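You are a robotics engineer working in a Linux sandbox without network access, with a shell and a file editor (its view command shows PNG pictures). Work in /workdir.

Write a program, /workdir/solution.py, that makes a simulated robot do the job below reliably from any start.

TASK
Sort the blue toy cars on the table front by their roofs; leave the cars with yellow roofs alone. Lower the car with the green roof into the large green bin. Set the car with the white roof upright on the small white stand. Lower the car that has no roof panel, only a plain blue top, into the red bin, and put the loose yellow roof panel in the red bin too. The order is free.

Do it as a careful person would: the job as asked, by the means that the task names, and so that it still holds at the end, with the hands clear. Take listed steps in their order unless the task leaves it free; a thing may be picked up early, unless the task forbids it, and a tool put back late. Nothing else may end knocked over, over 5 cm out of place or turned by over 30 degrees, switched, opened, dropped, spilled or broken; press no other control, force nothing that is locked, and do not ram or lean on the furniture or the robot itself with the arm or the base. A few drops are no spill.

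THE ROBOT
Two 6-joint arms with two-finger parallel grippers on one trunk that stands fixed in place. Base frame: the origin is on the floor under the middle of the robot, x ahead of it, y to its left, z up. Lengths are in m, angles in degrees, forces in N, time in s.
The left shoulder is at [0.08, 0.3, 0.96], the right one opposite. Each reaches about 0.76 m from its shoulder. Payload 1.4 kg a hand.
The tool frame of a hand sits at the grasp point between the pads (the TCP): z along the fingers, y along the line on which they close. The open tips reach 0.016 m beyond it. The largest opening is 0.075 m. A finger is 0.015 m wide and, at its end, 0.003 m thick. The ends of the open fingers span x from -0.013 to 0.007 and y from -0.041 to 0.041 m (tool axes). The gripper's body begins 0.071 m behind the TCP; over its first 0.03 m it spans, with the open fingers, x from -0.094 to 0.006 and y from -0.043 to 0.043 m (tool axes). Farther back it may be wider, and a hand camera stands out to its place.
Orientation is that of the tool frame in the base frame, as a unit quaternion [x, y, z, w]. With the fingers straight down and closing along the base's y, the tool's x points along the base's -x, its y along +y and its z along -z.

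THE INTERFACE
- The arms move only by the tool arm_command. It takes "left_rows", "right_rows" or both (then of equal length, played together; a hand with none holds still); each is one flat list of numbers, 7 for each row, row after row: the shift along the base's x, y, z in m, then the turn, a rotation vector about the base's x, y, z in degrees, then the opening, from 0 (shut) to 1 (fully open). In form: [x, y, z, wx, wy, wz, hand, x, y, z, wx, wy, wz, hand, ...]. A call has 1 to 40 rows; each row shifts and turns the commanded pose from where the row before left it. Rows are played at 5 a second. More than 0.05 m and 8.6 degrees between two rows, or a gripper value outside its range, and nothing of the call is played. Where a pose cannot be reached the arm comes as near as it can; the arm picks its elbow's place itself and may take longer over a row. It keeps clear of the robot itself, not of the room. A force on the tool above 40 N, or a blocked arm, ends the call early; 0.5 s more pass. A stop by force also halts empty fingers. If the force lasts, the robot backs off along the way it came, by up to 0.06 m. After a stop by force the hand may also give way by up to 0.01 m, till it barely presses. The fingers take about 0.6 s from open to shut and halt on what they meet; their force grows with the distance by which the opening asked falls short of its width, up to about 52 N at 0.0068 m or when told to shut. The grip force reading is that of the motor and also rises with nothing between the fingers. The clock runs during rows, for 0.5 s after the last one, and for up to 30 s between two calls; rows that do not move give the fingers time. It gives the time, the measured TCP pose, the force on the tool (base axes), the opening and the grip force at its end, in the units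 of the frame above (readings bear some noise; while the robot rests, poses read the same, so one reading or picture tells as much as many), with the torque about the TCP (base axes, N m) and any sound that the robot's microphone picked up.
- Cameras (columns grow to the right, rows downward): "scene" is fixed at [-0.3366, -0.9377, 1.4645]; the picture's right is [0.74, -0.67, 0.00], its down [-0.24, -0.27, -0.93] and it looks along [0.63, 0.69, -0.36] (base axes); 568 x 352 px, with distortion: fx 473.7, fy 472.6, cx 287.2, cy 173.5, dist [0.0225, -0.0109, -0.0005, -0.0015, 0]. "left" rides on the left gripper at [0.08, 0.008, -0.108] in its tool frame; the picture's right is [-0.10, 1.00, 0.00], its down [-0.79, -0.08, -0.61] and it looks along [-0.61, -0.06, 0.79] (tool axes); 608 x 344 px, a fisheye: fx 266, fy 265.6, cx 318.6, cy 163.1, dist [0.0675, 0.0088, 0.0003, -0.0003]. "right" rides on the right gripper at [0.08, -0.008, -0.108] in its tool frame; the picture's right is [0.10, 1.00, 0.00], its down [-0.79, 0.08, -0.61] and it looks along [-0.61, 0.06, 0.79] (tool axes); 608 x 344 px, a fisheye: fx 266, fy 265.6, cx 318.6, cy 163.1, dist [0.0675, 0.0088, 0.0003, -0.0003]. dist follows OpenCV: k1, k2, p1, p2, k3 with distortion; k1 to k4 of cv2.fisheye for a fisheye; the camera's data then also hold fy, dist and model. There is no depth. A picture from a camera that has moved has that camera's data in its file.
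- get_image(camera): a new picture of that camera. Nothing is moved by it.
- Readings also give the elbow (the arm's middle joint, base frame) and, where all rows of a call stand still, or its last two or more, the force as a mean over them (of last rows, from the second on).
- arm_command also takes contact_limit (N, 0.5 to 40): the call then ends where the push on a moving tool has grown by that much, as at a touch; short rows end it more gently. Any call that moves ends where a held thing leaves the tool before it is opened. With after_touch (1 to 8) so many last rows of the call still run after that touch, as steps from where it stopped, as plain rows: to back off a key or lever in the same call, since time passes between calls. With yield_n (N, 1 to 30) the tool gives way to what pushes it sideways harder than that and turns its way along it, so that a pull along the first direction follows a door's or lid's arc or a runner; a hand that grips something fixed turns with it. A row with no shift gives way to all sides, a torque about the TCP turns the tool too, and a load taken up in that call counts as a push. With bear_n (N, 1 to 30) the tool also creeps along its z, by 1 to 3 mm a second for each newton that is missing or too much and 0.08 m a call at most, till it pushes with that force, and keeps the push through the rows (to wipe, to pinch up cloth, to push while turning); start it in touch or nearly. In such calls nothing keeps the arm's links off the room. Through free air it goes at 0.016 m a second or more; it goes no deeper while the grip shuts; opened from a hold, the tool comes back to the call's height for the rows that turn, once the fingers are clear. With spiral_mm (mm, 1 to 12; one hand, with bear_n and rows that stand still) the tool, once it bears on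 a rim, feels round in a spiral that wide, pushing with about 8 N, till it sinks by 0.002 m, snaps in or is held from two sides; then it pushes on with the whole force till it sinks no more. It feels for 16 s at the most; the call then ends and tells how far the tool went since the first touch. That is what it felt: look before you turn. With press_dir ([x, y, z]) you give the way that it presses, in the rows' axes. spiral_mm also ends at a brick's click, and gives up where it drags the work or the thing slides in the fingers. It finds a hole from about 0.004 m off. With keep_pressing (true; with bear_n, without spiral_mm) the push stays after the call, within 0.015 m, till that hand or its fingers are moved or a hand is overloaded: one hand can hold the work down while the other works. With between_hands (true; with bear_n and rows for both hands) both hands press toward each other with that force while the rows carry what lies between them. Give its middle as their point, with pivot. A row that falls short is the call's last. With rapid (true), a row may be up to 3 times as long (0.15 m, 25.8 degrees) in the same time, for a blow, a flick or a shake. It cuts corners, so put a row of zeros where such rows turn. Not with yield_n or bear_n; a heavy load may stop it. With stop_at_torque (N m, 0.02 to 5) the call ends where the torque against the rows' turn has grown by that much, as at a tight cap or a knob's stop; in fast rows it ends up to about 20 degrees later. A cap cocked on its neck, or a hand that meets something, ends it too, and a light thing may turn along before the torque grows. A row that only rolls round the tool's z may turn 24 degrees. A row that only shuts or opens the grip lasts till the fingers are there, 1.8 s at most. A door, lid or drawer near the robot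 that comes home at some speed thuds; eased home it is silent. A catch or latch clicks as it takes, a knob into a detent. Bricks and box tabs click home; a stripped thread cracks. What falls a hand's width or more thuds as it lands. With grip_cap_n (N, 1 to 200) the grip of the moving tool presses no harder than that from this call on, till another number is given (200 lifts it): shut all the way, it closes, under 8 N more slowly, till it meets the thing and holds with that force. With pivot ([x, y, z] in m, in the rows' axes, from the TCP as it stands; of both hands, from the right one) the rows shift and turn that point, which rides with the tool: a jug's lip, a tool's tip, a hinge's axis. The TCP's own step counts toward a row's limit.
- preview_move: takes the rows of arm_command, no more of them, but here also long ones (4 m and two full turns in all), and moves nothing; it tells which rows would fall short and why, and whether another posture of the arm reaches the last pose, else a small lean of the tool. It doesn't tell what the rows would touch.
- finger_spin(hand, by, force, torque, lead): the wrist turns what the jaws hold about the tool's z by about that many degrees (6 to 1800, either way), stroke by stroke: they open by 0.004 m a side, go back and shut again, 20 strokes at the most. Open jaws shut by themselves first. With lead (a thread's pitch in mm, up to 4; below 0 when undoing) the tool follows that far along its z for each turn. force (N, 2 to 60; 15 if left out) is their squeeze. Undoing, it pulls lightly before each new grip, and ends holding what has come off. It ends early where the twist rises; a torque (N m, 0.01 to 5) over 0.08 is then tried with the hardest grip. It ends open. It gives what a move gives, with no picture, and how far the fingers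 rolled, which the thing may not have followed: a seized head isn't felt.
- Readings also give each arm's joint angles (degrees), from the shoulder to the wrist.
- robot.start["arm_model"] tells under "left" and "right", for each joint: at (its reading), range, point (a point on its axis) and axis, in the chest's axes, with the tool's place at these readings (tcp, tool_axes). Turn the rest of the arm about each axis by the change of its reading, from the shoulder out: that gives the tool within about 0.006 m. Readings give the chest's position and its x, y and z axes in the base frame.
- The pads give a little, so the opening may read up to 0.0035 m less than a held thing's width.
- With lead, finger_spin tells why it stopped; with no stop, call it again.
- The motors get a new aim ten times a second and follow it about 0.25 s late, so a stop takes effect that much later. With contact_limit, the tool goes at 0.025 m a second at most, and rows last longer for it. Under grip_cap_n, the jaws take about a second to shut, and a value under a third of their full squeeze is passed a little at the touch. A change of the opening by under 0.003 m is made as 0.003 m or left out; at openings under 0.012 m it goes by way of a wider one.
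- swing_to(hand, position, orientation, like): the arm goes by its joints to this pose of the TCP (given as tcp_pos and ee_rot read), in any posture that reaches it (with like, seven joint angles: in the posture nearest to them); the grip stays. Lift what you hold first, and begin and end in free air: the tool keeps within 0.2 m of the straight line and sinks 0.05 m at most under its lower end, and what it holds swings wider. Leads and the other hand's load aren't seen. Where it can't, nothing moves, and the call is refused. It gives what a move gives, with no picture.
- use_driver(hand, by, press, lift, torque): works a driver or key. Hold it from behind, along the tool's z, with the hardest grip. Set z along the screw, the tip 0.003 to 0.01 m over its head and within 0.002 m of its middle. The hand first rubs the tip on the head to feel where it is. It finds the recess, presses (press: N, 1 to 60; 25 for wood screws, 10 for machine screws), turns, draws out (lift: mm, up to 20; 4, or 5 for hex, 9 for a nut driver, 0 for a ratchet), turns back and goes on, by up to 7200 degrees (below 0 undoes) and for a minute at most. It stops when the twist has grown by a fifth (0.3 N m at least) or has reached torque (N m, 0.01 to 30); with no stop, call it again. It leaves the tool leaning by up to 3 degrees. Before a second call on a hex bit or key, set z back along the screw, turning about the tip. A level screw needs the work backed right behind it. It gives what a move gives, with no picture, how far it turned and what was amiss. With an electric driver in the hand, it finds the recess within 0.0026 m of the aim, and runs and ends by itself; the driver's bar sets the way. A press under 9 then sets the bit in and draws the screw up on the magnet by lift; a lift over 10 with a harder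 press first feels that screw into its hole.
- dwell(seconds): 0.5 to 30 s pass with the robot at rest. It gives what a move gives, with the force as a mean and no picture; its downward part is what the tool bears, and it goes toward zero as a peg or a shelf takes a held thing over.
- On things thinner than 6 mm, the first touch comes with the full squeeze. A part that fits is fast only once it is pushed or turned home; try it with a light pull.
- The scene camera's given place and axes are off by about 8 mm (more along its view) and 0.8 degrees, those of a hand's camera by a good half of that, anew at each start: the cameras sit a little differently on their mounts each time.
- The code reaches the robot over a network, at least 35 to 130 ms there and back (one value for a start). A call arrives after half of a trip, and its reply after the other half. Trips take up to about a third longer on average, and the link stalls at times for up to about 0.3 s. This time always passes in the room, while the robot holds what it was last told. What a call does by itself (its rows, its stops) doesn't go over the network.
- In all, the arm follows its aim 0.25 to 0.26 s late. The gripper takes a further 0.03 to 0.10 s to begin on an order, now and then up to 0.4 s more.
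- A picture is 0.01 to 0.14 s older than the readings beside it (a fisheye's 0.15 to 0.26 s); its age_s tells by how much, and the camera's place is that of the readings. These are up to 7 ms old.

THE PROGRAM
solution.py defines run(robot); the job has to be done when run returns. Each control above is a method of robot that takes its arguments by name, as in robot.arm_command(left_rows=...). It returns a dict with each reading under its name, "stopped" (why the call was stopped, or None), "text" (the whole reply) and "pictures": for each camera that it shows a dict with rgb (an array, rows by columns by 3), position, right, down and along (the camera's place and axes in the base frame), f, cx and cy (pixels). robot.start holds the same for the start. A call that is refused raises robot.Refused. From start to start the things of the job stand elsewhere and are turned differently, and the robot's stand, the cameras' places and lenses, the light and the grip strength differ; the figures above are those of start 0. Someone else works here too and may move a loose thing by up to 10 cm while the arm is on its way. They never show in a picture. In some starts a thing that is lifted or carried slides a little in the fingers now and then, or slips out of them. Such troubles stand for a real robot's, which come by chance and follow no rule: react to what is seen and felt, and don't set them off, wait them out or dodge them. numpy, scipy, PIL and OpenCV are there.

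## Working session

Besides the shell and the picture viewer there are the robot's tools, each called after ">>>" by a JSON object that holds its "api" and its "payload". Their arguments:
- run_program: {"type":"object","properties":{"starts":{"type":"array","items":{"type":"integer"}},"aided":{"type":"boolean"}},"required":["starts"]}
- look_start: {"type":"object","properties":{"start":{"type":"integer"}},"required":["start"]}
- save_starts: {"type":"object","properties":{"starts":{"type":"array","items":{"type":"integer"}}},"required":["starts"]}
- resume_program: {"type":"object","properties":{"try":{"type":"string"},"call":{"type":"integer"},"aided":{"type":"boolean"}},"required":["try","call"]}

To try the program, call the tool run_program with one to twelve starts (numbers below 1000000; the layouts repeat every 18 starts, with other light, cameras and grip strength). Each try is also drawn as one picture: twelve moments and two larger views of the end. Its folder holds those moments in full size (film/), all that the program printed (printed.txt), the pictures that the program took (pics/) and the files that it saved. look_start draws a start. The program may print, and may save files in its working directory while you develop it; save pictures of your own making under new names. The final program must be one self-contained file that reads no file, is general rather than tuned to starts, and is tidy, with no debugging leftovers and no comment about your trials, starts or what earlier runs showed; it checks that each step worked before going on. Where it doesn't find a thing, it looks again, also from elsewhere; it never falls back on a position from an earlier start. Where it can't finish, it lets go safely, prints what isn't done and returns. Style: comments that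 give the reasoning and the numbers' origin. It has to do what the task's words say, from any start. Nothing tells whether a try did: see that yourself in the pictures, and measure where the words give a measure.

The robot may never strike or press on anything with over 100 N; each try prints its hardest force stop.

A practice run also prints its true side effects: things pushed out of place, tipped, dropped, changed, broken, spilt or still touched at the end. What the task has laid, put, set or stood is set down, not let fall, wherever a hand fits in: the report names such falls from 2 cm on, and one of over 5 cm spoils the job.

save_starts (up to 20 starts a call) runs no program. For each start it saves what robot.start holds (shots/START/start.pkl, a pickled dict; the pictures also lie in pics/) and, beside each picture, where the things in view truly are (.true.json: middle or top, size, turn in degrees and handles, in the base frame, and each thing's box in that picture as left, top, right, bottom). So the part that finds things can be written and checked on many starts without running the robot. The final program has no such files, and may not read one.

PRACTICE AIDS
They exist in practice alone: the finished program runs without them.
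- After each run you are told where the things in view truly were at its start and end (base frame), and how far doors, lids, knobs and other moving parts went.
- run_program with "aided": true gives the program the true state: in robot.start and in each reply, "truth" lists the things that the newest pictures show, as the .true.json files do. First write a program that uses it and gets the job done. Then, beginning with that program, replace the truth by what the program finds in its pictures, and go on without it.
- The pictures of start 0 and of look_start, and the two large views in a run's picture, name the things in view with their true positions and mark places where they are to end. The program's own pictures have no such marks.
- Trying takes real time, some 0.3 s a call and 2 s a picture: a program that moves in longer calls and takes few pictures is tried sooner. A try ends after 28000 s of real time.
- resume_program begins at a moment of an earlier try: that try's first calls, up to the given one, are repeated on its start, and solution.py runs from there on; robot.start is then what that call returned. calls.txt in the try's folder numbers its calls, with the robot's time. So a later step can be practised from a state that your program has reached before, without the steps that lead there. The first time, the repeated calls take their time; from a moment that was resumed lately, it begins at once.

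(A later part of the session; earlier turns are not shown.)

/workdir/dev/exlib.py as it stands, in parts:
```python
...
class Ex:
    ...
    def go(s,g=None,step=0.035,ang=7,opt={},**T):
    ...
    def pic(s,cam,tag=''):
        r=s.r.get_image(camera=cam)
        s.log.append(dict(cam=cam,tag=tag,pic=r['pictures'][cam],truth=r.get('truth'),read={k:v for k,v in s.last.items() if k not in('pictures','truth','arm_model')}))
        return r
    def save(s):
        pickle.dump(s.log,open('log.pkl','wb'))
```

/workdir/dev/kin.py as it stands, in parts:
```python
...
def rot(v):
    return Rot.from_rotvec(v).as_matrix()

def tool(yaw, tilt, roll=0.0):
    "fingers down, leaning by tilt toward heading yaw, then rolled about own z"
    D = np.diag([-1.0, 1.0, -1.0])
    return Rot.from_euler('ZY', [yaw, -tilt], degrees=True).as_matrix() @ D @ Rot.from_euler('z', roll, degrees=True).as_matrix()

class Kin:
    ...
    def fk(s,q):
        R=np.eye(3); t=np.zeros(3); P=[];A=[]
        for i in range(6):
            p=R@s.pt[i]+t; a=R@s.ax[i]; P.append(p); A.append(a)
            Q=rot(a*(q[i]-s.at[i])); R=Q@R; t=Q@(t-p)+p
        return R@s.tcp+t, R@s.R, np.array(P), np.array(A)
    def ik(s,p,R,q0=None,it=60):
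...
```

>>> {"api": "run_program", "payload": {"starts": [3], "aided": true}}

```text
start 3: the program ran to its end; ended at 19 s after 19 calls; force stops 0; side effects: none; picture: runs/004_start3/film.png
truly, at the start (base frame, m): toy car middle [0.475, -0.095, 0.885], turned -90.0 degrees; good parts bin middle [0.505, -0.25, 0.912], turned -90.0 degrees; toy car middle [0.475, -0.42, 0.885], turned -90.0 degrees; car stand top [0.687, 0.042, 0.888], turned -35.0 degrees; toy car middle [0.47, 0.161, 0.885], turned -43.0 degrees; reject bin middle [0.512, 0.415, 0.912], turned -150.0 degrees; car roof middle [0.488, 0.06, 0.853], turned -90.0 degrees; front right wheel middle [0.41, 0.151, 0.867], turned to 0.3 degrees (shut 0.0, open 360.0); rear right wheel middle [0.478, 0.223, 0.867], turned to 0.3 degrees (shut 0.0, open 360.0); front left wheel middle [0.426, -0.457, 0.867], turned to 0.0 degrees (shut 0.0, open 360.0); car roof middle [0.492, -0.42, 0.911], turned -90.0 degrees; front left wheel middle [0.463, 0.1, 0.867], turned to 0.3 degrees (shut 0.0, open 360.0); rear left wheel middle [0.532, 0.173, 0.867], turned to 0.3 degrees (shut 0.0, open 360.0); rear left wheel middle [0.526, -0.457, 0.867], turned to 0.0 degrees (shut 0.0, open 360.0); front left wheel middle [0.473, 0.575, 0.878], turned to 0.1 degrees (shut 0.0, open 360.0); car roof middle [0.532, 0.611, 0.933], turned -90.0 degrees
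truly, at the end (base frame, m): toy car middle [0.475, -0.095, 0.885], turned -90.0 degrees; good parts bin middle [0.505, -0.25, 0.912], turned -90.0 degrees; toy car middle [0.475, -0.42, 0.885], turned -90.0 degrees; car stand top [0.687, 0.042, 0.888], turned -35.0 degrees; toy car middle [0.47, 0.161, 0.885], turned -43.0 degrees; reject bin middle [0.512, 0.415, 0.912], turned -150.0 degrees; car roof middle [0.488, 0.06, 0.853], turned -90.0 degrees; car roof middle [0.492, -0.42, 0.911], turned -90.0 degrees; roof screw middle [0.499, -0.42, 0.912], turned -90.0 degrees; bonnet screw middle [0.442, -0.42, 0.893], turned -90.0 degrees; front left wheel middle [0.426, -0.457, 0.867], turned to 0.0 degrees (shut 0.0, open 360.0); rear left wheel middle [0.526, -0.457, 0.867], turned to 0.0 degrees (shut 0.0, open 360.0); rear left wheel middle [0.532, 0.173, 0.867], turned to 0.3 degrees (shut 0.0, open 360.0); front left wheel middle [0.463, 0.1, 0.867], turned to 0.3 degrees (shut 0.0, open 360.0); rear right wheel middle [0.526, -0.058, 0.867], turned to 0.0 degrees (shut 0.0, open 360.0); spare screw middle [0.62, -0.376, 0.858], turned 10.0 degrees
truly, parts that move: front right wheel turns from 0 (shut) to 360 (open) degrees: 0.3 at the start, 0 to 0.3 on the way, 0 at the end; rear right wheel turns from 0 (shut) to 360 (open) degrees: 0.3 at the start, 0 to 0.3 on the way, 0 at the end; front left wheel turns from 0 (shut) to 360 (open) degrees: 0 at the start, 0 to 0 on the way, 0 at the end; front left wheel turns from 0 (shut) to 360 (open) degrees: 0.3 at the start, 0.3 to 0.3 on the way, 0.3 at the end; rear left wheel turns from 0 (shut) to 360 (open) degrees: 0.3 at the start, 0.3 to 0.3 on the way, 0.3 at the end; rear left wheel turns from 0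 (shut) to 360 (open) degrees: 0 at the start, 0 to 0 on the way, 0 at the end; front left wheel turns from 0 (shut) to 360 (open) degrees: 0.1 at the start, 0.1 to 0.1 on the way, 0.1 at the end; front right wheel turns from 0 (shut) to 360 (open) degrees: 0.3 at the start, 0.3 to 0.3 on the way, 0.3 at the end
ot_top_z': [0.908, 0.915]}, {'name': 'rear right wheel', 'centre': [0.478, 0.223, 0.867], 'moves': 'turns', 'axis': [0.73, -0.69, 0.0], 'pivot': [0.478, 0.223, 0.867], 'now': 0.3, 'shut_open': [0.0, 360.0]}, {'name': 'front left wheel', 'centre': [0.426, -0.457, 0.867], 'moves': 'turns', 'axis': [0.0, -1.0, 0.0], 'pivot': [0.426, -0.457, 0.867], 'now': 0.0, 'shut_open': [0.0, 360.0]}, {'name': 'front left wheel', 'centre': [0.426, -0.132, 0.867], 'moves': 'turns', 'axis': [0.0, -1.0, 0.0], 'pivot': [0.426, -0.132, 0.867], 'now': 0.0, 'shut_open': [0.0, 360.0]}, {'name': 'car roof', 'centre': [0.492, -0.095, 0.911], 'size': [0.057, 0.045, 0.007], 'yaw': -90.0, 'tilt': 0, 'foot_top_z': [0.908, 0.915]}, {'name': 'front left wheel', 'centre': [0.463, 0.1, 0.867], 'moves': 'turns', 'axis': [0.73, -0.69, 0.0], 'pivot': [0.463, 0.1, 0.867], 'now': 0.3, 'shut_open': [0.0, 360.0]}, {'name': 'rear left wheel', 'centre': [0.532, 0.173, 0.867], 'moves': 'turns', 'axis': [0.73, -0.69, 0.0], 'pivot': [0.532, 0.173, 0.867], 'now': 0.3, 'shut_open': [0.0, 360.0]}]
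left t 4.3 p [0.2992 0.2985 1.0805] err [-0.8 -1.5  0.5] [ 0.0297  0.4546 -0.1107] F [1.1, 0.9, 2.0] w 0.075 None []
right t 4.3 p [ 0.2978 -0.2987  1.0736] err [-2.2  1.3 -6.4] [0.3833 1.2884 0.3399] F [-1.4, -0.3, -1.6] w 0.075 None []
left t 5.3 p [0.2992 0.2985 1.0805] err [-0.8 -1.5  0.5] [ 0.0297  0.4546 -0.1107] F [1.4, 1.6, 1.1] w 0.075 None []
right t 5.3 p [ 0.2979 -0.2987  1.0737] err [-2.1  1.3 -6.3] [0.3833 1.1775 0.3398] F [0.4, -0.2, -2.3] w 0.075 None []
left t 6.9 p [0.3276 0.2018 1.0773] err [-2.4  1.8 -2.7] [0.2529 0.5652 0.8919] F [-3.6, 2.7, -5.2] w 0.0 None []
right t 6.9 p [ 0.3288 -0.4208  1.0304] err [-1.2 -0.8  0.4] [-0.2058  0.661  -0.1526] F [-2.5, 1.9, -2.9] w 0.0 None []
left t 9.5 p [0.4985 0.197  1.0621] err [-1.5 -3.   2.1] [-0.3215 -0.1755  0.0738] F [-5.6, 1.8, -3.3] w 0.0748 None []
right t 9.5 p [ 0.4447 -0.4206  0.9788] err [-5.3 -0.6 -1.2] [-0.2214  0.927  -0.0593] F [-4.0, 0.4, -1.7] w 0.075 None []
left t 13.3 p [0.5996 0.1031 1.003 ] err [-0.4  3.1  3. ] [-0.0287 -0.1401  0.14  ] F [-2.9, 1.0, -0.7] w 0.0748 None []
right t 13.3 p [ 0.4702 -0.419   1.0011] err [0.2 1.  1.1] [-0.0794 -0.2473  0.469 ] F [-3.3, 2.2, -1.8] w 0.075 None []
left t 19.1 p [0.6302 0.0742 0.9588] err [ 0.2  4.2 -1.2] [0.2278 0.4792 0.4353] F [-2.6, 0.4, 0.4] w 0.0748 None []
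right t 19.1 p [ 0.4695 -0.4619  0.9444] err [-0.5 -1.9 -5.6] [ 0.4885  0.3071 -0.481 ] F [4.5, -1.8, 0.2] w 0.075 None []
```

```bash
cd /workdir; ls -R runs/004_start3 | head -70; head -c 1500 runs/004_start3/printed.txt; cat runs/004_start3/calls.txt | cut -c1-200
```

```text
runs/004_start3:
calls.txt
film
film.png
log.pkl
pics
printed.txt
solution.py

runs/004_start3/film:
00_0s.png
01_0s.png
02_5s.png
03_5s.png
04_13s.png
05_13s.png
06_19s.png
07_19s.png
08_19s.png
09_19s.png
10_19s.png
11_19s.png

runs/004_start3/pics:
000_left.json
000_left.png
000_right.json
000_right.png
000_scene.json
000_scene.png
003_left.json
003_left.png
004_right.json
004_right.png
009_left.json
009_left.png
010_right.json
010_right.png
012_left.json
012_left.png
013_right.json
013_right.png
016_left.json
016_left.png
017_right.json
017_right.png
020_left.json
020_left.png
021_right.json
021_right.png
022_scene.json
022_scene.png
left t 1.2 p [0.3078 0.2995 1.0198] err [ 0.2 -0.5 -0.2] [ 0.2484  0.2442 -0.2084] F [3.5, -0.3, 2.1] w 0.075 None []
right t 1.2 p [ 0.2371 -0.461   1.0207] err [-0.7  0.6  0.7] [-0.1042  0.3585 -0.1242] F [2.7, -0.7, 1.8] w 0.075 None []
time: 1.2
left_tcp_pos: [0.3078, 0.2995, 1.0198]
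left_ee_rot: [0.002, 0.996, 0.002, 0.085]
left_wrist_force: [3.5, -0.3, 2.1]
left_wrist_torque: [0.04, 0.01, 0.03]
left_gripper_width: 0.075
left_gripper_force: 0.1
left_joint angles: [0.3, -4.1, 0.0, 98.6, 75.7, 90.3, 0.0]
left_elbow: [0.0609, 0.3, 1.2229]
right_tcp_pos: [0.2371, -0.461, 1.0207]
right_ee_rot: [0.001, 0.996, -0.001, 0.084]
right_wrist_force: [2.7, -0.7, 1.8]
right_wrist_torque: [-0.01, 0.05, -0.04]
right_gripper_width: 0.075
right_gripper_force: 0.1
right_joint angles: [-39.8, -5.9, 0.0, 99.9, 78.5, 84.0, -39.3]
right_elbow: [0.0551, -0.295, 1.2231]
left joints allow a turn about the tool's z of: [120.0, -120.0]
right joints allow a turn about the tool's z of: [170.0, -80.0]
chest position: [0.0, -0.0001, 0.96]
chest axes: [[1.0, 0.0, 0.0], [0.0, 1.0, 0.0], [0.0, 0.0, 1.0]]
left t 3.2 p [0.2992 0.2985 1.0805] err [-0.8 -1.5  0.5] [ 0.0297  0.4546 -0.1107] F [0.9, 0.5, 0.0] w 0.075 None []
right t 3.2 p [ 0.2978 -0.2987  1.0735] err [-2.2  1.3 -6.5] [0.3833 1.2884 0.3399] F [-0.4, 0.2, -1.8] w 0.075 None []
taken ['stopped', 'text', 'taken', 'truth', 'pictures']
[{'name': 'toy car', 'centre': [0.475, -0.095, 0.885], 'size': [0.084, 0.164, 0.054], 'yaw': -90.0, 'tilt': 0, 'foot1 1.2 s arm_command
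2 3.2 s arm_command
3 3.2 s get_image
4 3.4 s get_image
5 4.3 s arm_command
6 5.3 s arm_command
7 6.9 s arm_command
8 7.0 s get_image
9 7.1 s get_image
10 9.5 s arm_command
11 9.6 s get_image
12 9.7 s get_image
13 13.3 s arm_command
14 13.4 s get_image
15 13.5 s get_image
16 19.1 s arm_command
17 19.2 s get_image
18 19.3 s get_image
19 19.4 s get_image
```

```bash
cd /workdir; cat > dev/mont.py <<'E'
import sys,cv2,numpy as np
out=sys.argv[1]; cols=int(sys.argv[2]); sc=float(sys.argv[3]); fs=sys.argv[4:]
ims=[]
for f in fs:
    a=cv2.imread(f); c=np.zeros((352,608,3),np.uint8); a=a[:352,:608]; c[:a.shape[0],:a.shape[1]]=a
    c=cv2.resize(c,None,fx=sc,fy=sc,interpolation=cv2.INTER_CUBIC if sc>1 else cv2.INTER_AREA)
    cv2.putText(c,f.split('/')[-1][:-4],(5,18),0,0.55,(0,0,255),2); ims.append(c)
while len(ims)%cols: ims.append(ims[0]*0)
cv2.imwrite(out,np.vstack([np.hstack(ims[i:i+cols]) for i in range(0,len(ims),cols)]))
E
P=runs/004_start3/pics; python3 dev/mont.py v/a.png 2 1.3 $P/003_left.png $P/004_right.png $P/009_left.png $P/010_right.png $P/012_left.png $P/013_right.png;  python3 dev/mont.py v/b.png 2 1.6 $P/016_left.png $P/017_right.png $P/020_left.png $P/021_right.png
```

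```text
(no output)
```

View /workdir/v/a.png

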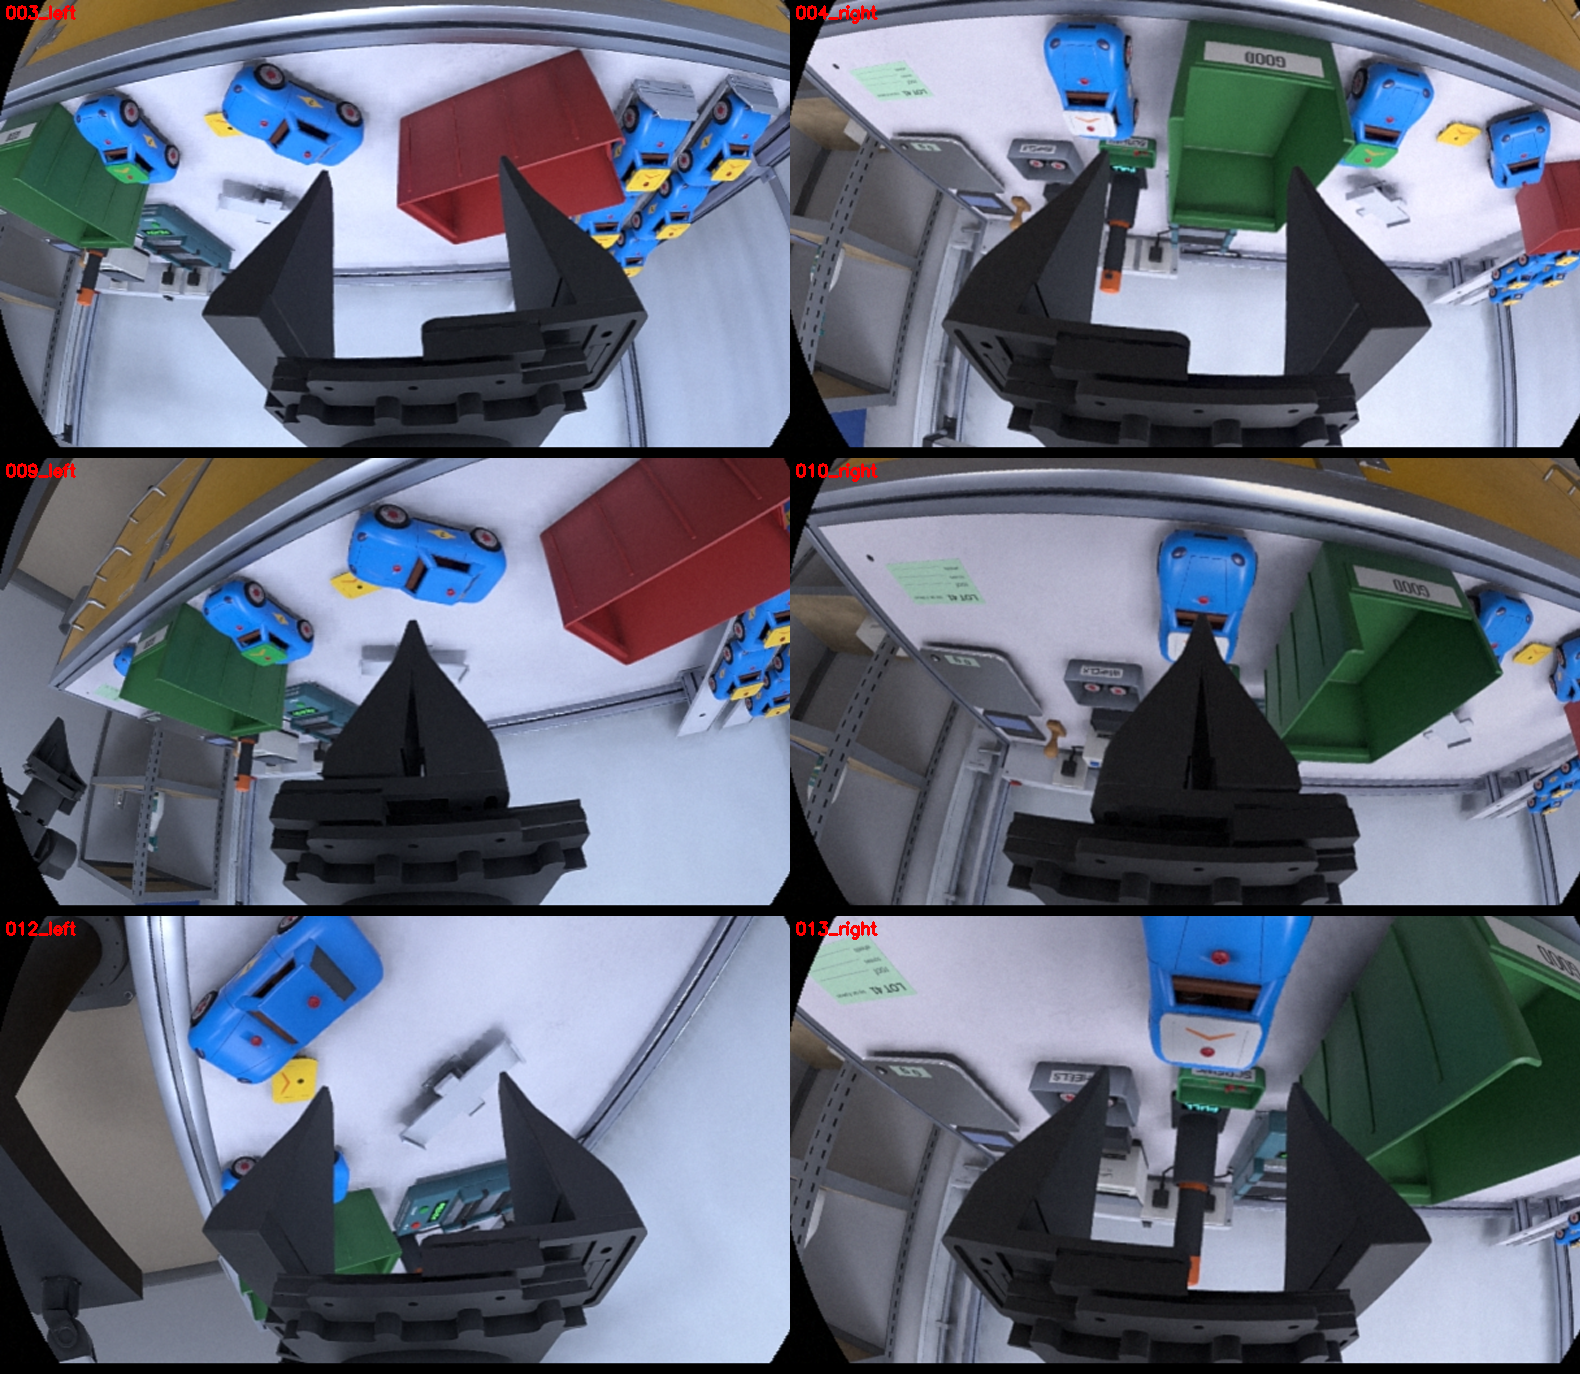

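View /workdir/v/b.png

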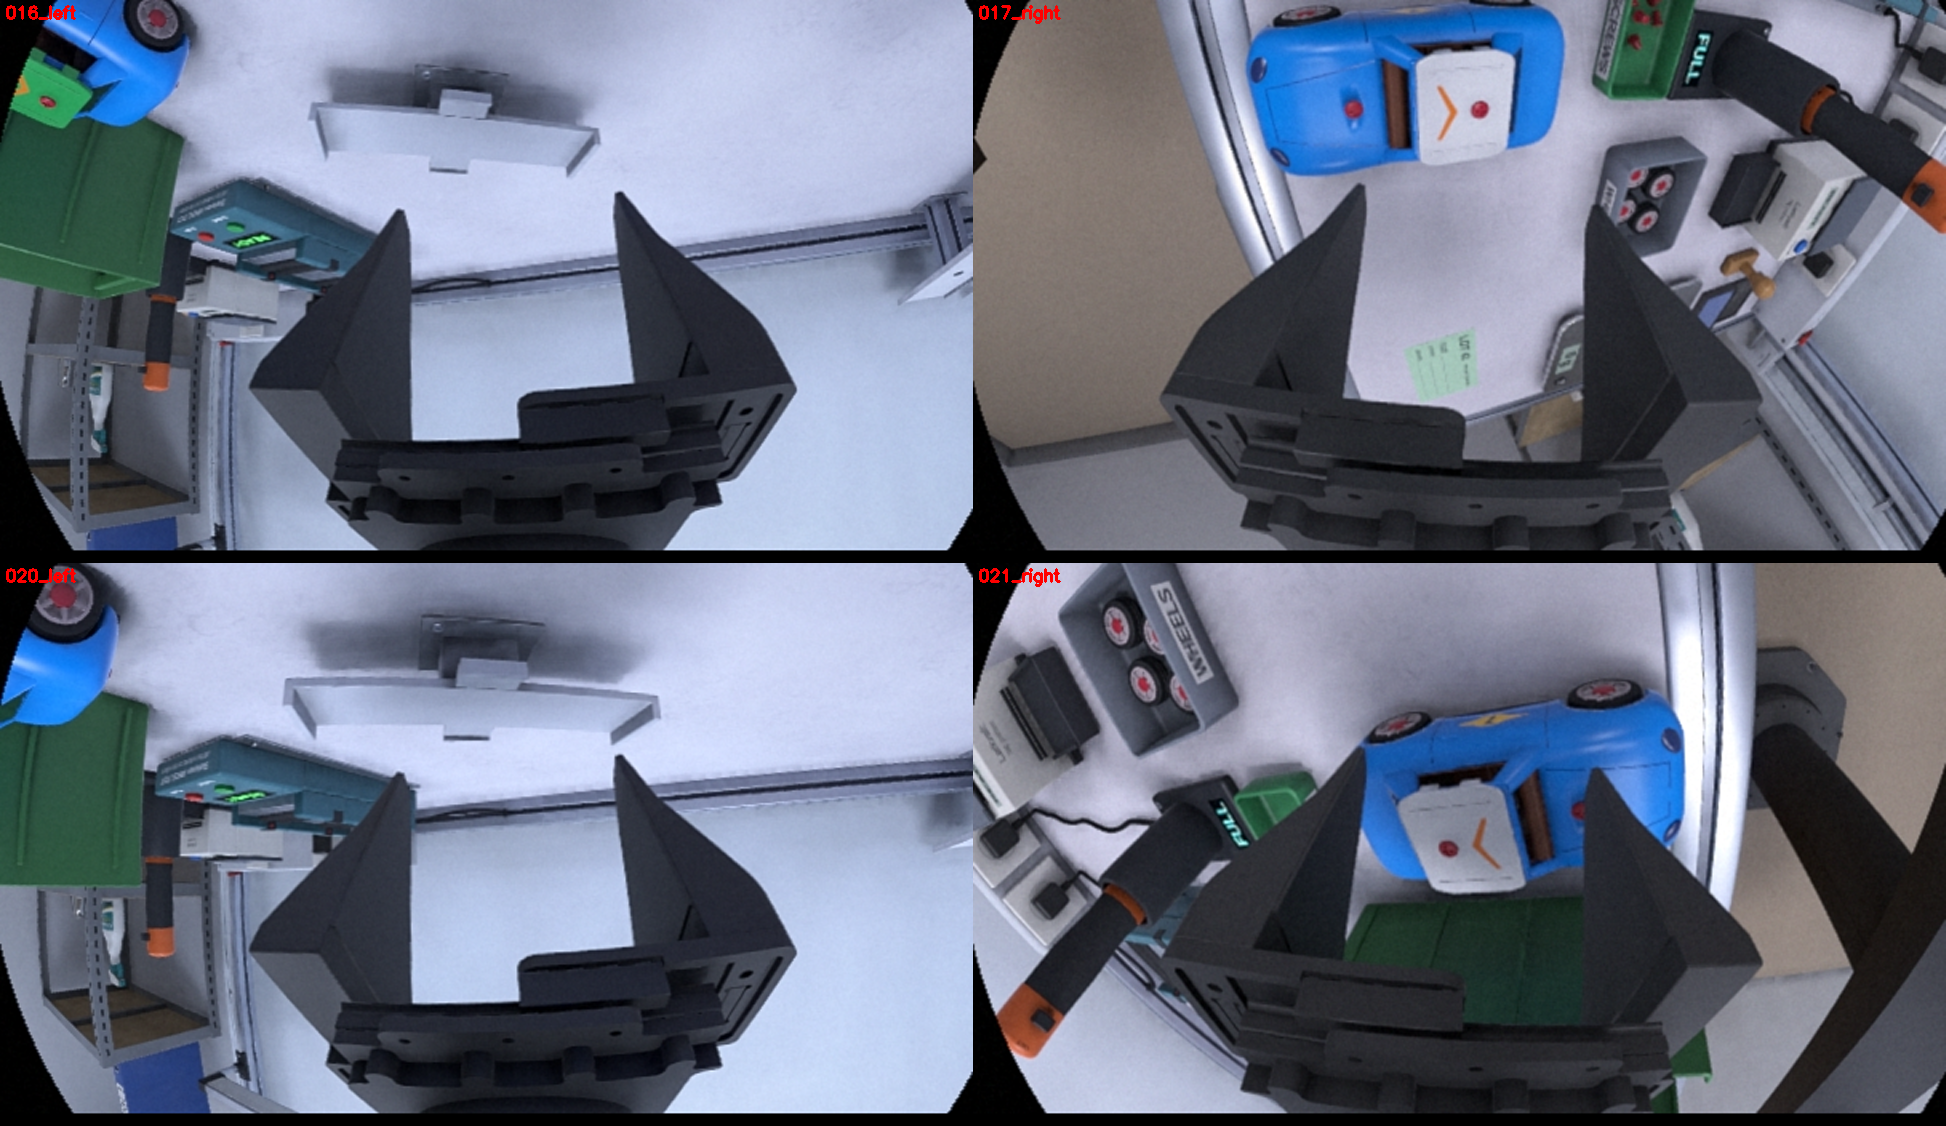

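```bash
cd /workdir; cat > dev/cam.py <<'E'
import numpy as np, cv2
from scipy.spatial.transform import Rotation as Rot
class Cam:
    def __init__(s,p):
        s.p=np.array(p['position'],float); s.R=Rot.from_matrix(np.array([p['right'],p['down'],p['along']],float).T).as_matrix()
        s.f=np.array([p['f'],p['fy']]); s.c=np.array([p['cx'],p['cy']]); s.d=np.array(p['dist']); s.fish=p['model']=='fisheye'; s.rgb=p.get('rgb')
    def moved(s,v):
        import copy; c=copy.copy(s); c.R=Rot.from_rotvec(v[:3]).as_matrix()@s.R; c.p=s.p+v[3:6]; return c
    def proj(s,X):
        Y=(np.asarray(X,float)-s.p)@s.R
        if s.fish:
            r=np.hypot(Y[...,0],Y[...,1])+1e-12; t=np.arctan2(r,Y[...,2]); k=s.d
            td=t*(1+k[0]*t**2+k[1]*t**4+k[2]*t**6+k[3]*t**8)
            return Y[...,:2]*(td/r)[...,None]*s.f+s.c
        return cv2.projectPoints(Y.reshape(-1,3),np.zeros(3),np.zeros(3),s.K(),s.d)[0].reshape(Y.shape[:-1]+(2,))
    def K(s): return np.array([[s.f[0],0,s.c[0]],[0,s.f[1],s.c[1]],[0,0,1]])
    def ray(s,uv):
        uv=np.asarray(uv,float)
        if s.fish:
            m=(uv-s.c)/s.f; td=np.linalg.norm(m,axis=-1)+1e-12; t=td.copy(); k=s.d
            for _ in range(8): t=td/(1+k[0]*t**2+k[1]*t**4+k[2]*t**6+k[3]*t**8)
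            Y=np.concatenate([m*(np.sin(t)/td)[...,None],np.cos(t)[...,None]],-1)
        else:
            m=cv2.undistortPoints(uv.reshape(-1,1,2),s.K(),s.d).reshape(uv.shape); Y=np.concatenate([m,np.ones(m.shape[:-1]+(1,))],-1); Y/=np.linalg.norm(Y,axis=-1,keepdims=True)
        return Y@s.R.T
    def plane(s,uv,z):
        d=s.ray(uv); return s.p+d*((z-s.p[2])/d[...,2])[...,None]
E
python3 -c "
import pickle
L=pickle.load(open('runs/004_start3/log.pkl','rb'))
for i in [0,4,7]:
  print(i,L[i]['cam'])
  for t in L[i]['truth']:
    if 'box' in t: print('  ',t['name'],t.get('centre'),t.get('size'),t.get('yaw'),t['box'])
"
```

```text
0 left
4 left
7 right
```

```bash
cd /workdir; python3 -c "
import pickle
L=pickle.load(open('runs/004_start3/log.pkl','rb'))
print(L[7]['truth'][:3]); print({k:v for k,v in L[7]['pic'].items() if k!='rgb'})
"; cat shots/3/pics/000_left.true.json | head -c 1500
```

```text
[{'name': 'toy car', 'centre': [0.475, -0.095, 0.885], 'size': [0.084, 0.164, 0.054], 'yaw': -90.0, 'tilt': 0, 'foot_top_z': [0.857, 0.912]}, {'name': 'good parts bin', 'centre': [0.505, -0.25, 0.912], 'size': [0.15, 0.235, 0.125], 'yaw': -90.0, 'tilt': 0, 'foot_top_z': [0.85, 0.975], 'handles': [[0.391, -0.25, 0.915]]}, {'name': 'toy car', 'centre': [0.475, -0.42, 0.885], 'size': [0.084, 0.164, 0.054], 'yaw': -90.0, 'tilt': 0, 'foot_top_z': [0.857, 0.912]}]
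{'position': array([ 0.4344, -0.3289,  1.094 ]), 'right': array([0.9426, 0.0337, 0.3321]), 'down': array([-0.2021, -0.7343,  0.648 ]), 'along': array([ 0.2658, -0.6779, -0.6854]), 'f': 266.0, 'cx': 318.6, 'cy': 163.1, 'fy': 265.6, 'dist': array([ 0.0675,  0.0088,  0.0003, -0.0003]), 'model': 'fisheye', 'age_s': 0.21}
{"time_s": 0.0, "things": [{"name": "toy car", "centre": [0.475, -0.095, 0.885], "size": [0.084, 0.164, 0.054], "yaw": -90.0, "tilt": 0, "foot_top_z": [0.857, 0.912], "box": [55, 152, 131, 238]}, {"name": "good parts bin", "centre": [0.505, -0.25, 0.912], "size": [0.15, 0.235, 0.125], "yaw": -90.0, "tilt": 0, "foot_top_z": [0.85, 0.975], "handles": [[0.391, -0.25, 0.915]], "box": [-14, 150, 113, 299]}, {"name": "toy car", "centre": [0.475, -0.42, 0.885], "size": [0.084, 0.164, 0.054], "yaw": -90.0, "tilt": 0, "foot_top_z": [0.857, 0.912], "box": [-14, 163, -4, 175]}, {"name": "car stand", "top": [0.687, 0.042, 0.888], "size": [0.09, 0.12], "yaw": -35.0, "box": [151, 253, 192, 287]}, {"name": "toy car", "centre": [0.47, 0.161, 0.885], "size": [0.084, 0.164, 0.054], "yaw": -43.0, "tilt": 0, "foot_top_z": [0.857, 0.912], "box": [167, 141, 282, 234]}, {"name": "reject bin", "centre": [0.512, 0.415, 0.912], "size": [0.15, 0.235, 0.125], "yaw": -150.0, "tilt": 0, "foot_top_z": [0.85, 0.975], "handles": [[0.455, 0.514, 0.915]], "box": [307, 124, 513, 274]}, {"name": "car roof", "centre": [0.488, 0.06, 0.853], "size": [0.057, 0.045, 0.007], "yaw": -90.0, "tilt": 0, "foot_top_z": [0.85, 0.857], "box": [153, 181, 185, 205]}, {"name": "front right wheel", "centre": [0.41, 0.151, 0.867], "moves": "turns", "axis": [0.73, -0.69, 0.0], "pivot": [0.41, 0.151, 0.867], "now": 0.3, "shut_open": [0.0, 360.0], "box": [194, 141, 220, 163]}, {"name": "rear right wheel", "centre":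 [0.478, 0.223, 0.8
```

```bash
cd /workdir; cat > dev/ov.py <<'E'
import sys,pickle; sys.path.insert(0,'dev')
from cam import *
def box(c,s,yaw):
    R=Rot.from_euler('z',yaw,degrees=True).as_matrix()
    C=np.array([[i,j,k] for i in(-.5,.5) for j in (-.5,.5) for k in (-.5,.5)])*s
    return [(c+R@a,c+R@b) for i,a in enumerate(C) for b in C[i+1:] if (np.abs(a-b)>1e-9).sum()==1]
def draw(cam,truth,sc=2):
    im=cv2.resize(cam.rgb[...,::-1],None,fx=sc,fy=sc,interpolation=cv2.INTER_CUBIC)
    def line(a,b,col):
        uv=(cam.proj(np.linspace(a,b,12))+.5)*sc-.5
        cv2.polylines(im,[np.int32(uv*8)],False,col,1,cv2.LINE_AA,3)
    for t in truth:
        if 'bin' in t['name'] or 'roof'==t['name'][-4:]:
            for a,b in box(np.array(t['centre']),np.array(t['size']),t['yaw']): line(a,b,(255,0,255))
        if t['name']=='car stand':
            for a,b in box(np.array(t['top']),np.array(t['size']+[1e-4]),t['yaw']): line(a,b,(255,0,255))
        if t['name']=='toy car':
            h=np.radians(t['yaw']-90); u=np.array([np.cos(h),np.sin(h),0]); v=np.array([-u[1],u[0],0]); c=np.array(t['centre'])*[1,1,0]
            for p in [(-.024,0,.916),(.033,0,.897)]+[(a,b,.867) for a in(.049,-.051) for b in (.042,-.042)]:
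                q=(cam.proj(c+p[0]*u+p[1]*v+[0,0,p[2]])+.5)*sc-.5; cv2.circle(im,tuple(np.int32(q)),3,(0,255,255),1)
    return im
if __name__=='__main__':
    L=pickle.load(open(sys.argv[1],'rb'))
    ims=[draw(Cam(L[int(i)]['pic']),L[int(i)]['truth'],1.5) for i in sys.argv[2:]]
    cv2.imwrite('v/a.png',np.vstack([np.hstack(ims[i:i+2]) for i in range(0,len(ims),2)]))
E
python3 dev/ov.py runs/004_start3/log.pkl 0 1 4 7 6 9
```

```text
(no output)
```

View /workdir/v/a.png

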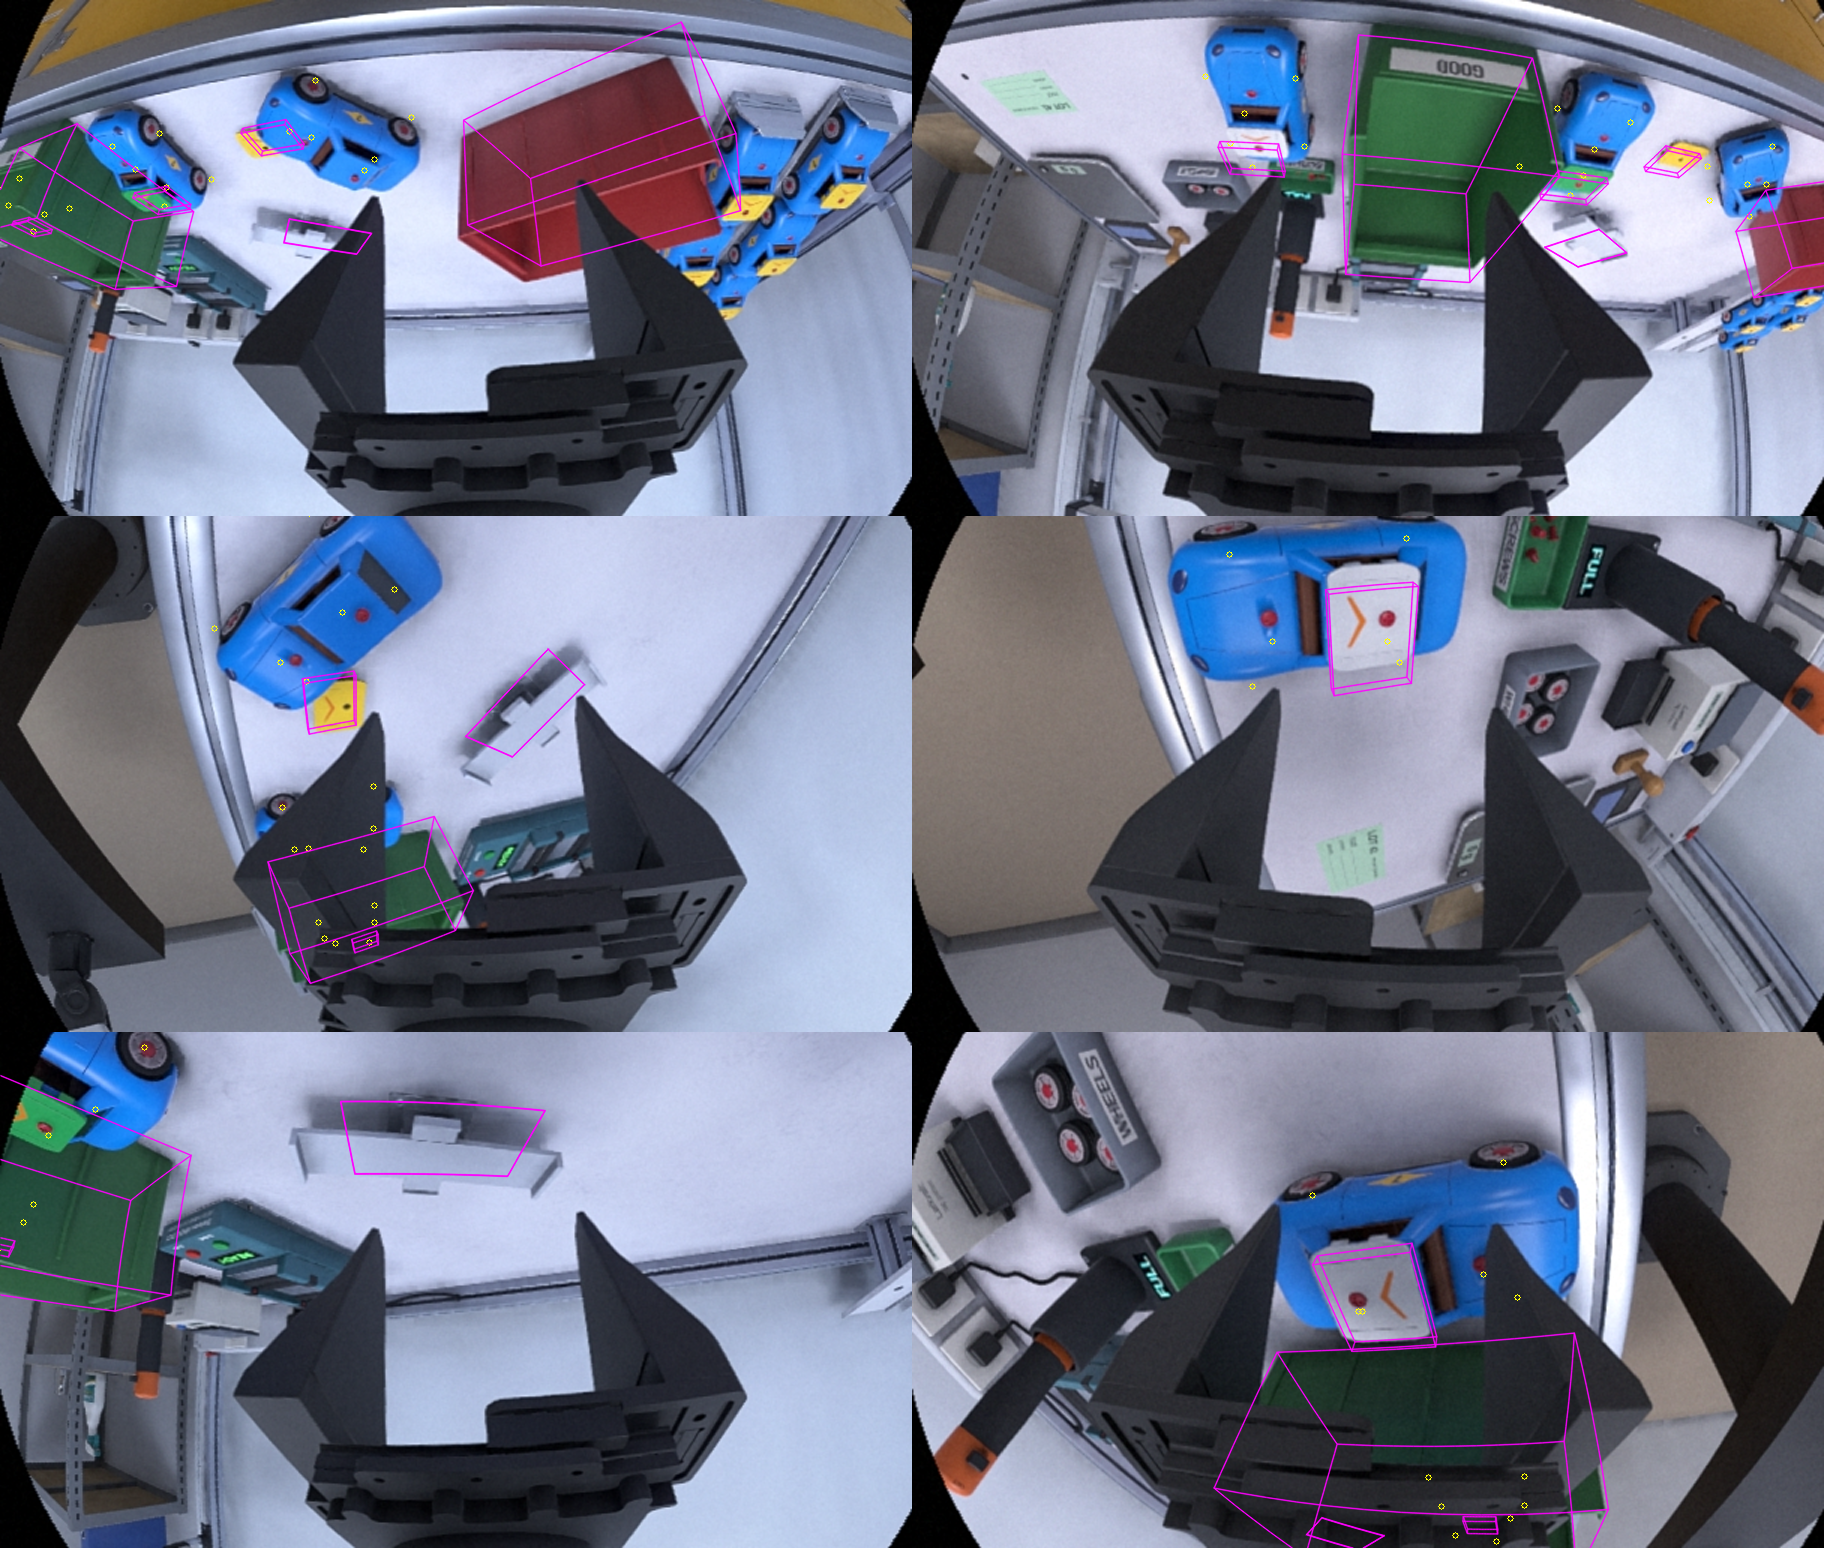

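```bash
cd /workdir; cat > dev/err.py <<'E'
import sys,pickle,json,os; sys.path.insert(0,'dev')
from cam import *
from scipy.optimize import least_squares
np.set_printoptions(precision=1,suppress=True,linewidth=170,floatmode='fixed')
C=np.array([[i,j,k] for i in(-.5,.5) for j in (-.5,.5) for k in (-.5,.5)])
for h in ['left','right']:
 for s in sorted(map(int,os.listdir('shots'))):
    if not os.path.exists(f'shots/{s}/start.pkl'): continue
    d=pickle.load(open(f'shots/{s}/start.pkl','rb'))
    cam=Cam(d['pictures'][h]); T=json.load(open(f'shots/{s}/pics/000_{h}.true.json'))['things']
    obs=[]
    for t in T:
        if 'box' in t and 'centre' in t and 'size' in t and t.get('tilt')==0 and min(t['box'][:2])>0 and t['box'][2]<608:
            obs.append((np.array(t['centre'])+(C*t['size'])@Rot.from_euler('z',t['yaw'],degrees=True).as_matrix().T,t['box']))
    if len(obs)<4: continue
    def res(v):
        c=cam.moved(v); r=[]
        for X,b in obs:
            uv=c.proj(X); r+=list(np.r_[uv.min(0),uv.max(0)]-b)
        return np.r_[r,v[3:]/0.02]
    o=least_squares(res,np.zeros(6),loss='soft_l1')
    Rt=Rot.from_quat(d[h+'_ee_rot']).as_matrix(); p=np.array(d[h+'_tcp_pos'])
    dt=cam.p+o.x[3:]+Rot.from_rotvec(o.x[:3]).apply(p-cam.p)-p
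    print(h,s,len(obs),'rot(tool)',np.degrees(o.x[:3])@Rt,'cam mm',o.x[3:]@Rt*1000,'tcp mm',dt@Rt*1000,'rms %.1f'%np.sqrt(np.mean(o.fun**2)))
E
python3 dev/err.py
```

```text
left 0 4 rot(tool) [-1.2 -2.1 -0.2] cam mm [14.7 -2.2 16.7] tcp mm [10.9  0.4 13.8] rms 13.5
left 2 4 rot(tool) [ 1.2 -7.1 -1.2] cam mm [34.1  7.2 35.0] tcp mm [21.4  6.9 24.2] rms 15.2
left 3 4 rot(tool) [-0.6 -9.7 -2.6] cam mm [53.0 -0.7 37.7] tcp mm [35.9  4.4 22.8] rms 7.6
left 4 4 rot(tool) [-0.9 -5.0 -0.4] cam mm [36.6 -1.4 19.2] tcp mm [27.5  0.8 12.0] rms 8.7
left 5 4 rot(tool) [  1.8 -19.1   1.8] cam mm [ 65.9  18.2 108.3] tcp mm [35.8 12.3 76.4] rms 13.6
left 8 5 rot(tool) [-0.2 -1.8  2.0] cam mm [21.5  3.3  1.3] tcp mm [18.5  0.7 -1.3] rms 5.8
left 9 4 rot(tool) [ -4.6 -14.9  -5.4] cam mm [109.9 -52.3  23.8] tcp mm [ 85.7 -36.3   0.4] rms 10.0
left 10 4 rot(tool) [ 4.9 -7.7  4.8] cam mm [23.2 43.8 59.0] tcp mm [10.9 28.1 46.1] rms 10.1
left 13 6 rot(tool) [ -1.6  -8.6 -12.0] cam mm [ 99.3 -46.1   1.1] tcp mm [ 84.7 -24.8 -12.3] rms 7.9
left 15 7 rot(tool) [ 1.3 -1.1  3.7] cam mm [-9.9  7.6  4.1] tcp mm [-11.1   0.0   2.3] rms 10.9
left 17 4 rot(tool) [ 1.9 -1.2  0.6] cam mm [-24.0   1.6  11.1] tcp mm [-26.1  -2.7   9.0] rms 25.3
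left 18 4 rot(tool) [ -1.9 -11.4   0.8] cam mm [60.8  5.1 42.7] tcp mm [41.2  7.1 25.0] rms 9.2
left 20 4 rot(tool) [ 1.4 -7.5 -1.3] cam mm [37.7 10.0 36.9] tcp mm [24.3  9.4 25.3] rms 15.1
left 26 5 rot(tool) [-0.7 -0.3  0.7] cam mm [ 22.5  -4.5 -16.2] tcp mm [ 22.0  -4.2 -16.5] rms 5.6
left 47 4 rot(tool) [ 0.1  0.2 -1.6] cam mm [10.3 17.5 -5.7] tcp mm [10.5 19.5 -5.4] rms 9.4
right 0 6 rot(tool) [-1.2  1.8  1.1] cam mm [ 8.2 14.1 -3.1] tcp mm [11.4 14.9 -0.9] rms 9.5
right 1 5 rot(tool) [-1.2 -3.4 -2.2] cam mm [  2.4 -41.0  10.1] tcp mm [ -3.4 -35.7   4.8] rms 15.2
right 2 6 rot(tool) [-2.2  2.2 -2.4] cam mm [ 12.3   0.5 -19.9] tcp mm [ 16.9   8.0 -17.4] rms 9.7
right 3 6 rot(tool) [ 1.4 -1.4  0.2] cam mm [9.7 3.2 0.6] tcp mm [ 7.0  0.3 -1.3] rms 9.7
right 4 6 rot(tool) [-1.3  4.0 -0.5] cam mm [  6.7   1.1 -30.8] tcp mm [ 14.2   4.3 -25.8] rms 9.4
right 5 6 rot(tool) [ 1.5 -8.0 -1.2] cam mm [41.7 -4.4 24.8] tcp mm [27.7 -5.2 12.7] rms 9.2
right 6 5 rot(tool) [-0.1 -0.0  0.3] cam mm [  7.3  -1.8 -18.6] tcp mm [  7.2  -2.0 -18.6] rms 13.0
right 7 4 rot(tool) [4.5 1.6 1.8] cam mm [ 21.1  18.4 -30.5] tcp mm [ 24.0   7.5 -28.1] rms 19.1
right 10 6 rot(tool) [ -3.6 -10.0  -0.6] cam mm [40.6  0.4 63.5] tcp mm [23.4  7.6 47.5] rms 9.2
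right 12 7 rot(tool) [-3.3 -5.0  1.0] cam mm [13.2 -8.5  9.6] tcp mm [ 4.0 -3.9  1.6] rms 16.0
right 14 4 rot(tool) [0.3 4.4 0.8] cam mm [  7.8 -35.3 -25.9] tcp mm [ 16.1 -36.9 -20.2] rms 23.3
right 15 7 rot(tool) [ 1.1  1.0 -0.7] cam mm [ -0.3 -15.5 -15.6] tcp mm [  1.6 -16.6 -14.1] rms 20.2
right 17 5 rot(tool) [ 0.7  1.0 -1.9] cam mm [ 15.1  -0.9 -27.9] tcp mm [ 17.4   0.5 -26.4] rms 18.2
right 18 6 rot(tool) [-1.5  1.1  1.0] cam mm [2.2 7.9 5.1] tcp mm [4.2 9.3 6.4] rms 9.6
right 20 6 rot(tool) [-2.1 -0.2 -2.3] cam mm [20.2  0.2 -7.2] tcp mm [20.2  7.3 -7.9] rms 9.7
```

```bash
cd /workdir; cat > dev/e2.py <<'E'
def views(K,h,target,dist,zmin,n,rng,xmax=0.64):
    out=[]; sg=1 if h=='left' else -1
    cam=np.array([0.08,0.008*sg,-0.108]); al=np.array([-0.61,-0.06*sg,0.79]); dn=np.array([-0.79,-0.08*sg,-0.61]); rt=np.array([-0.1*sg,1,0])
    for _ in range(6000):
        az=np.degrees(np.arctan2(target[1]-0.3*sg,target[0]-0.06))
        roll=rng.uniform(-115,115)
        R=tool(az+rng.uniform(-50,50),rng.uniform(-10,60),roll)
        v=al-dn*rng.uniform(0.22,0.4)+rt*rng.uniform(-0.5,0.5); v/=np.linalg.norm(v)
        c=target-R@v*rng.uniform(*dist); p=c-R@cam
        if min(p[2]-0.016,c[2]-0.02,(p+R@[-0.094,0,-0.07])[2]-0.02)<zmin or p[0]>xmax or p[0]<0.25 or p[1]*sg<-0.02: continue
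        q,ep,er=K.ik(p,R,np.radians([-az*sg,30,70,50,90,0]),25)
        if ep>3e-4 or np.min(np.minimum(q-K.rng[:,0],K.rng[:,1]-q))<0.06 or q[2]<0.45: continue
        d=(c-target)/np.linalg.norm(c-target)
        if all(d@o[3]<0.985 for o in out): out.append((q,p,R,d))
        if len(out)>=n: break
    out.sort(key=lambda o:o[0][5])
    return out
def jgo(e,K,h,q1):
    q0=K.ik(*e.cmd[h],np.radians(np.array(e.last[h+'_joint angles'])[[0,1,3,4,5,6]]))[0]
    n=int(np.abs(q1-q0).max()/np.radians(30))+1
    for t in np.linspace(0,1,n+1)[1:]:
        p,R=K.fk(q0+(q1-q0)*t)[:2]
        e.go(**{h:(p,R)})
def run(robot):
    e=Ex(robot); A=np.array; rng=np.random.default_rng(1)
    K={h:Kin(robot.start['arm_model'][h],A([0,0,0.96])) for h in e.cmd}
    T=robot.start['truth']
    e.go(**{h:(e.cmd[h][0]*[1,1,0]+[0,0,1.03],tool(0,12)) for h in e.cmd})
    home=dict(left=(A([0.3,0.3,1.08]),tool(0,30)),right=(A([0.3,-0.3,1.08]),tool(0,30)))
    e.go(**home)
    for h,tg,dist,zmin,n in [('right',[0.475,-0.42,0.89],(0.18,0.3),1.0,10),('right',[0.505,-0.25,0.92],(0.22,0.36),1.0,6),('right',[0.475,-0.095,0.89],(0.18,0.3),1.0,5),('right',[0.687,0.042,0.89],(0.18,0.33),1.0,5),
                             ('left',[0.687,0.042,0.89],(0.15,0.3),1.0,8),('left',[0.47,0.161,0.89],(0.18,0.3),1.0,9),('left',[0.512,0.415,0.92],(0.22,0.36),1.0,6)]:
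        for q,p,R,d in views(K[h],h,A(tg),dist,zmin,n,rng):
            jgo(e,K[h],h,q); e.pic(h,str(tg))
        jgo(e,K[h],h,K[h].ik(*home[h])[0])
    e.go(left=(A([0.25,0.05,1.0]),tool(-30,10,30)),right=(A([0.25,-0.2,1.06]),tool(50,55,0)),g=1)
    e.pic('right','grip')
    e.go(left=(A([0.28,0.07,1.0]),tool(-30,10,-60))); e.pic('right','grip')
    e.go(left=(A([0.28,0.07,1.0]),tool(-30,10,110))); e.pic('right','grip')
    e.save()
E
cat dev/kin.py dev/exlib.py dev/e2.py > solution.py
```

```text
(no output)
```

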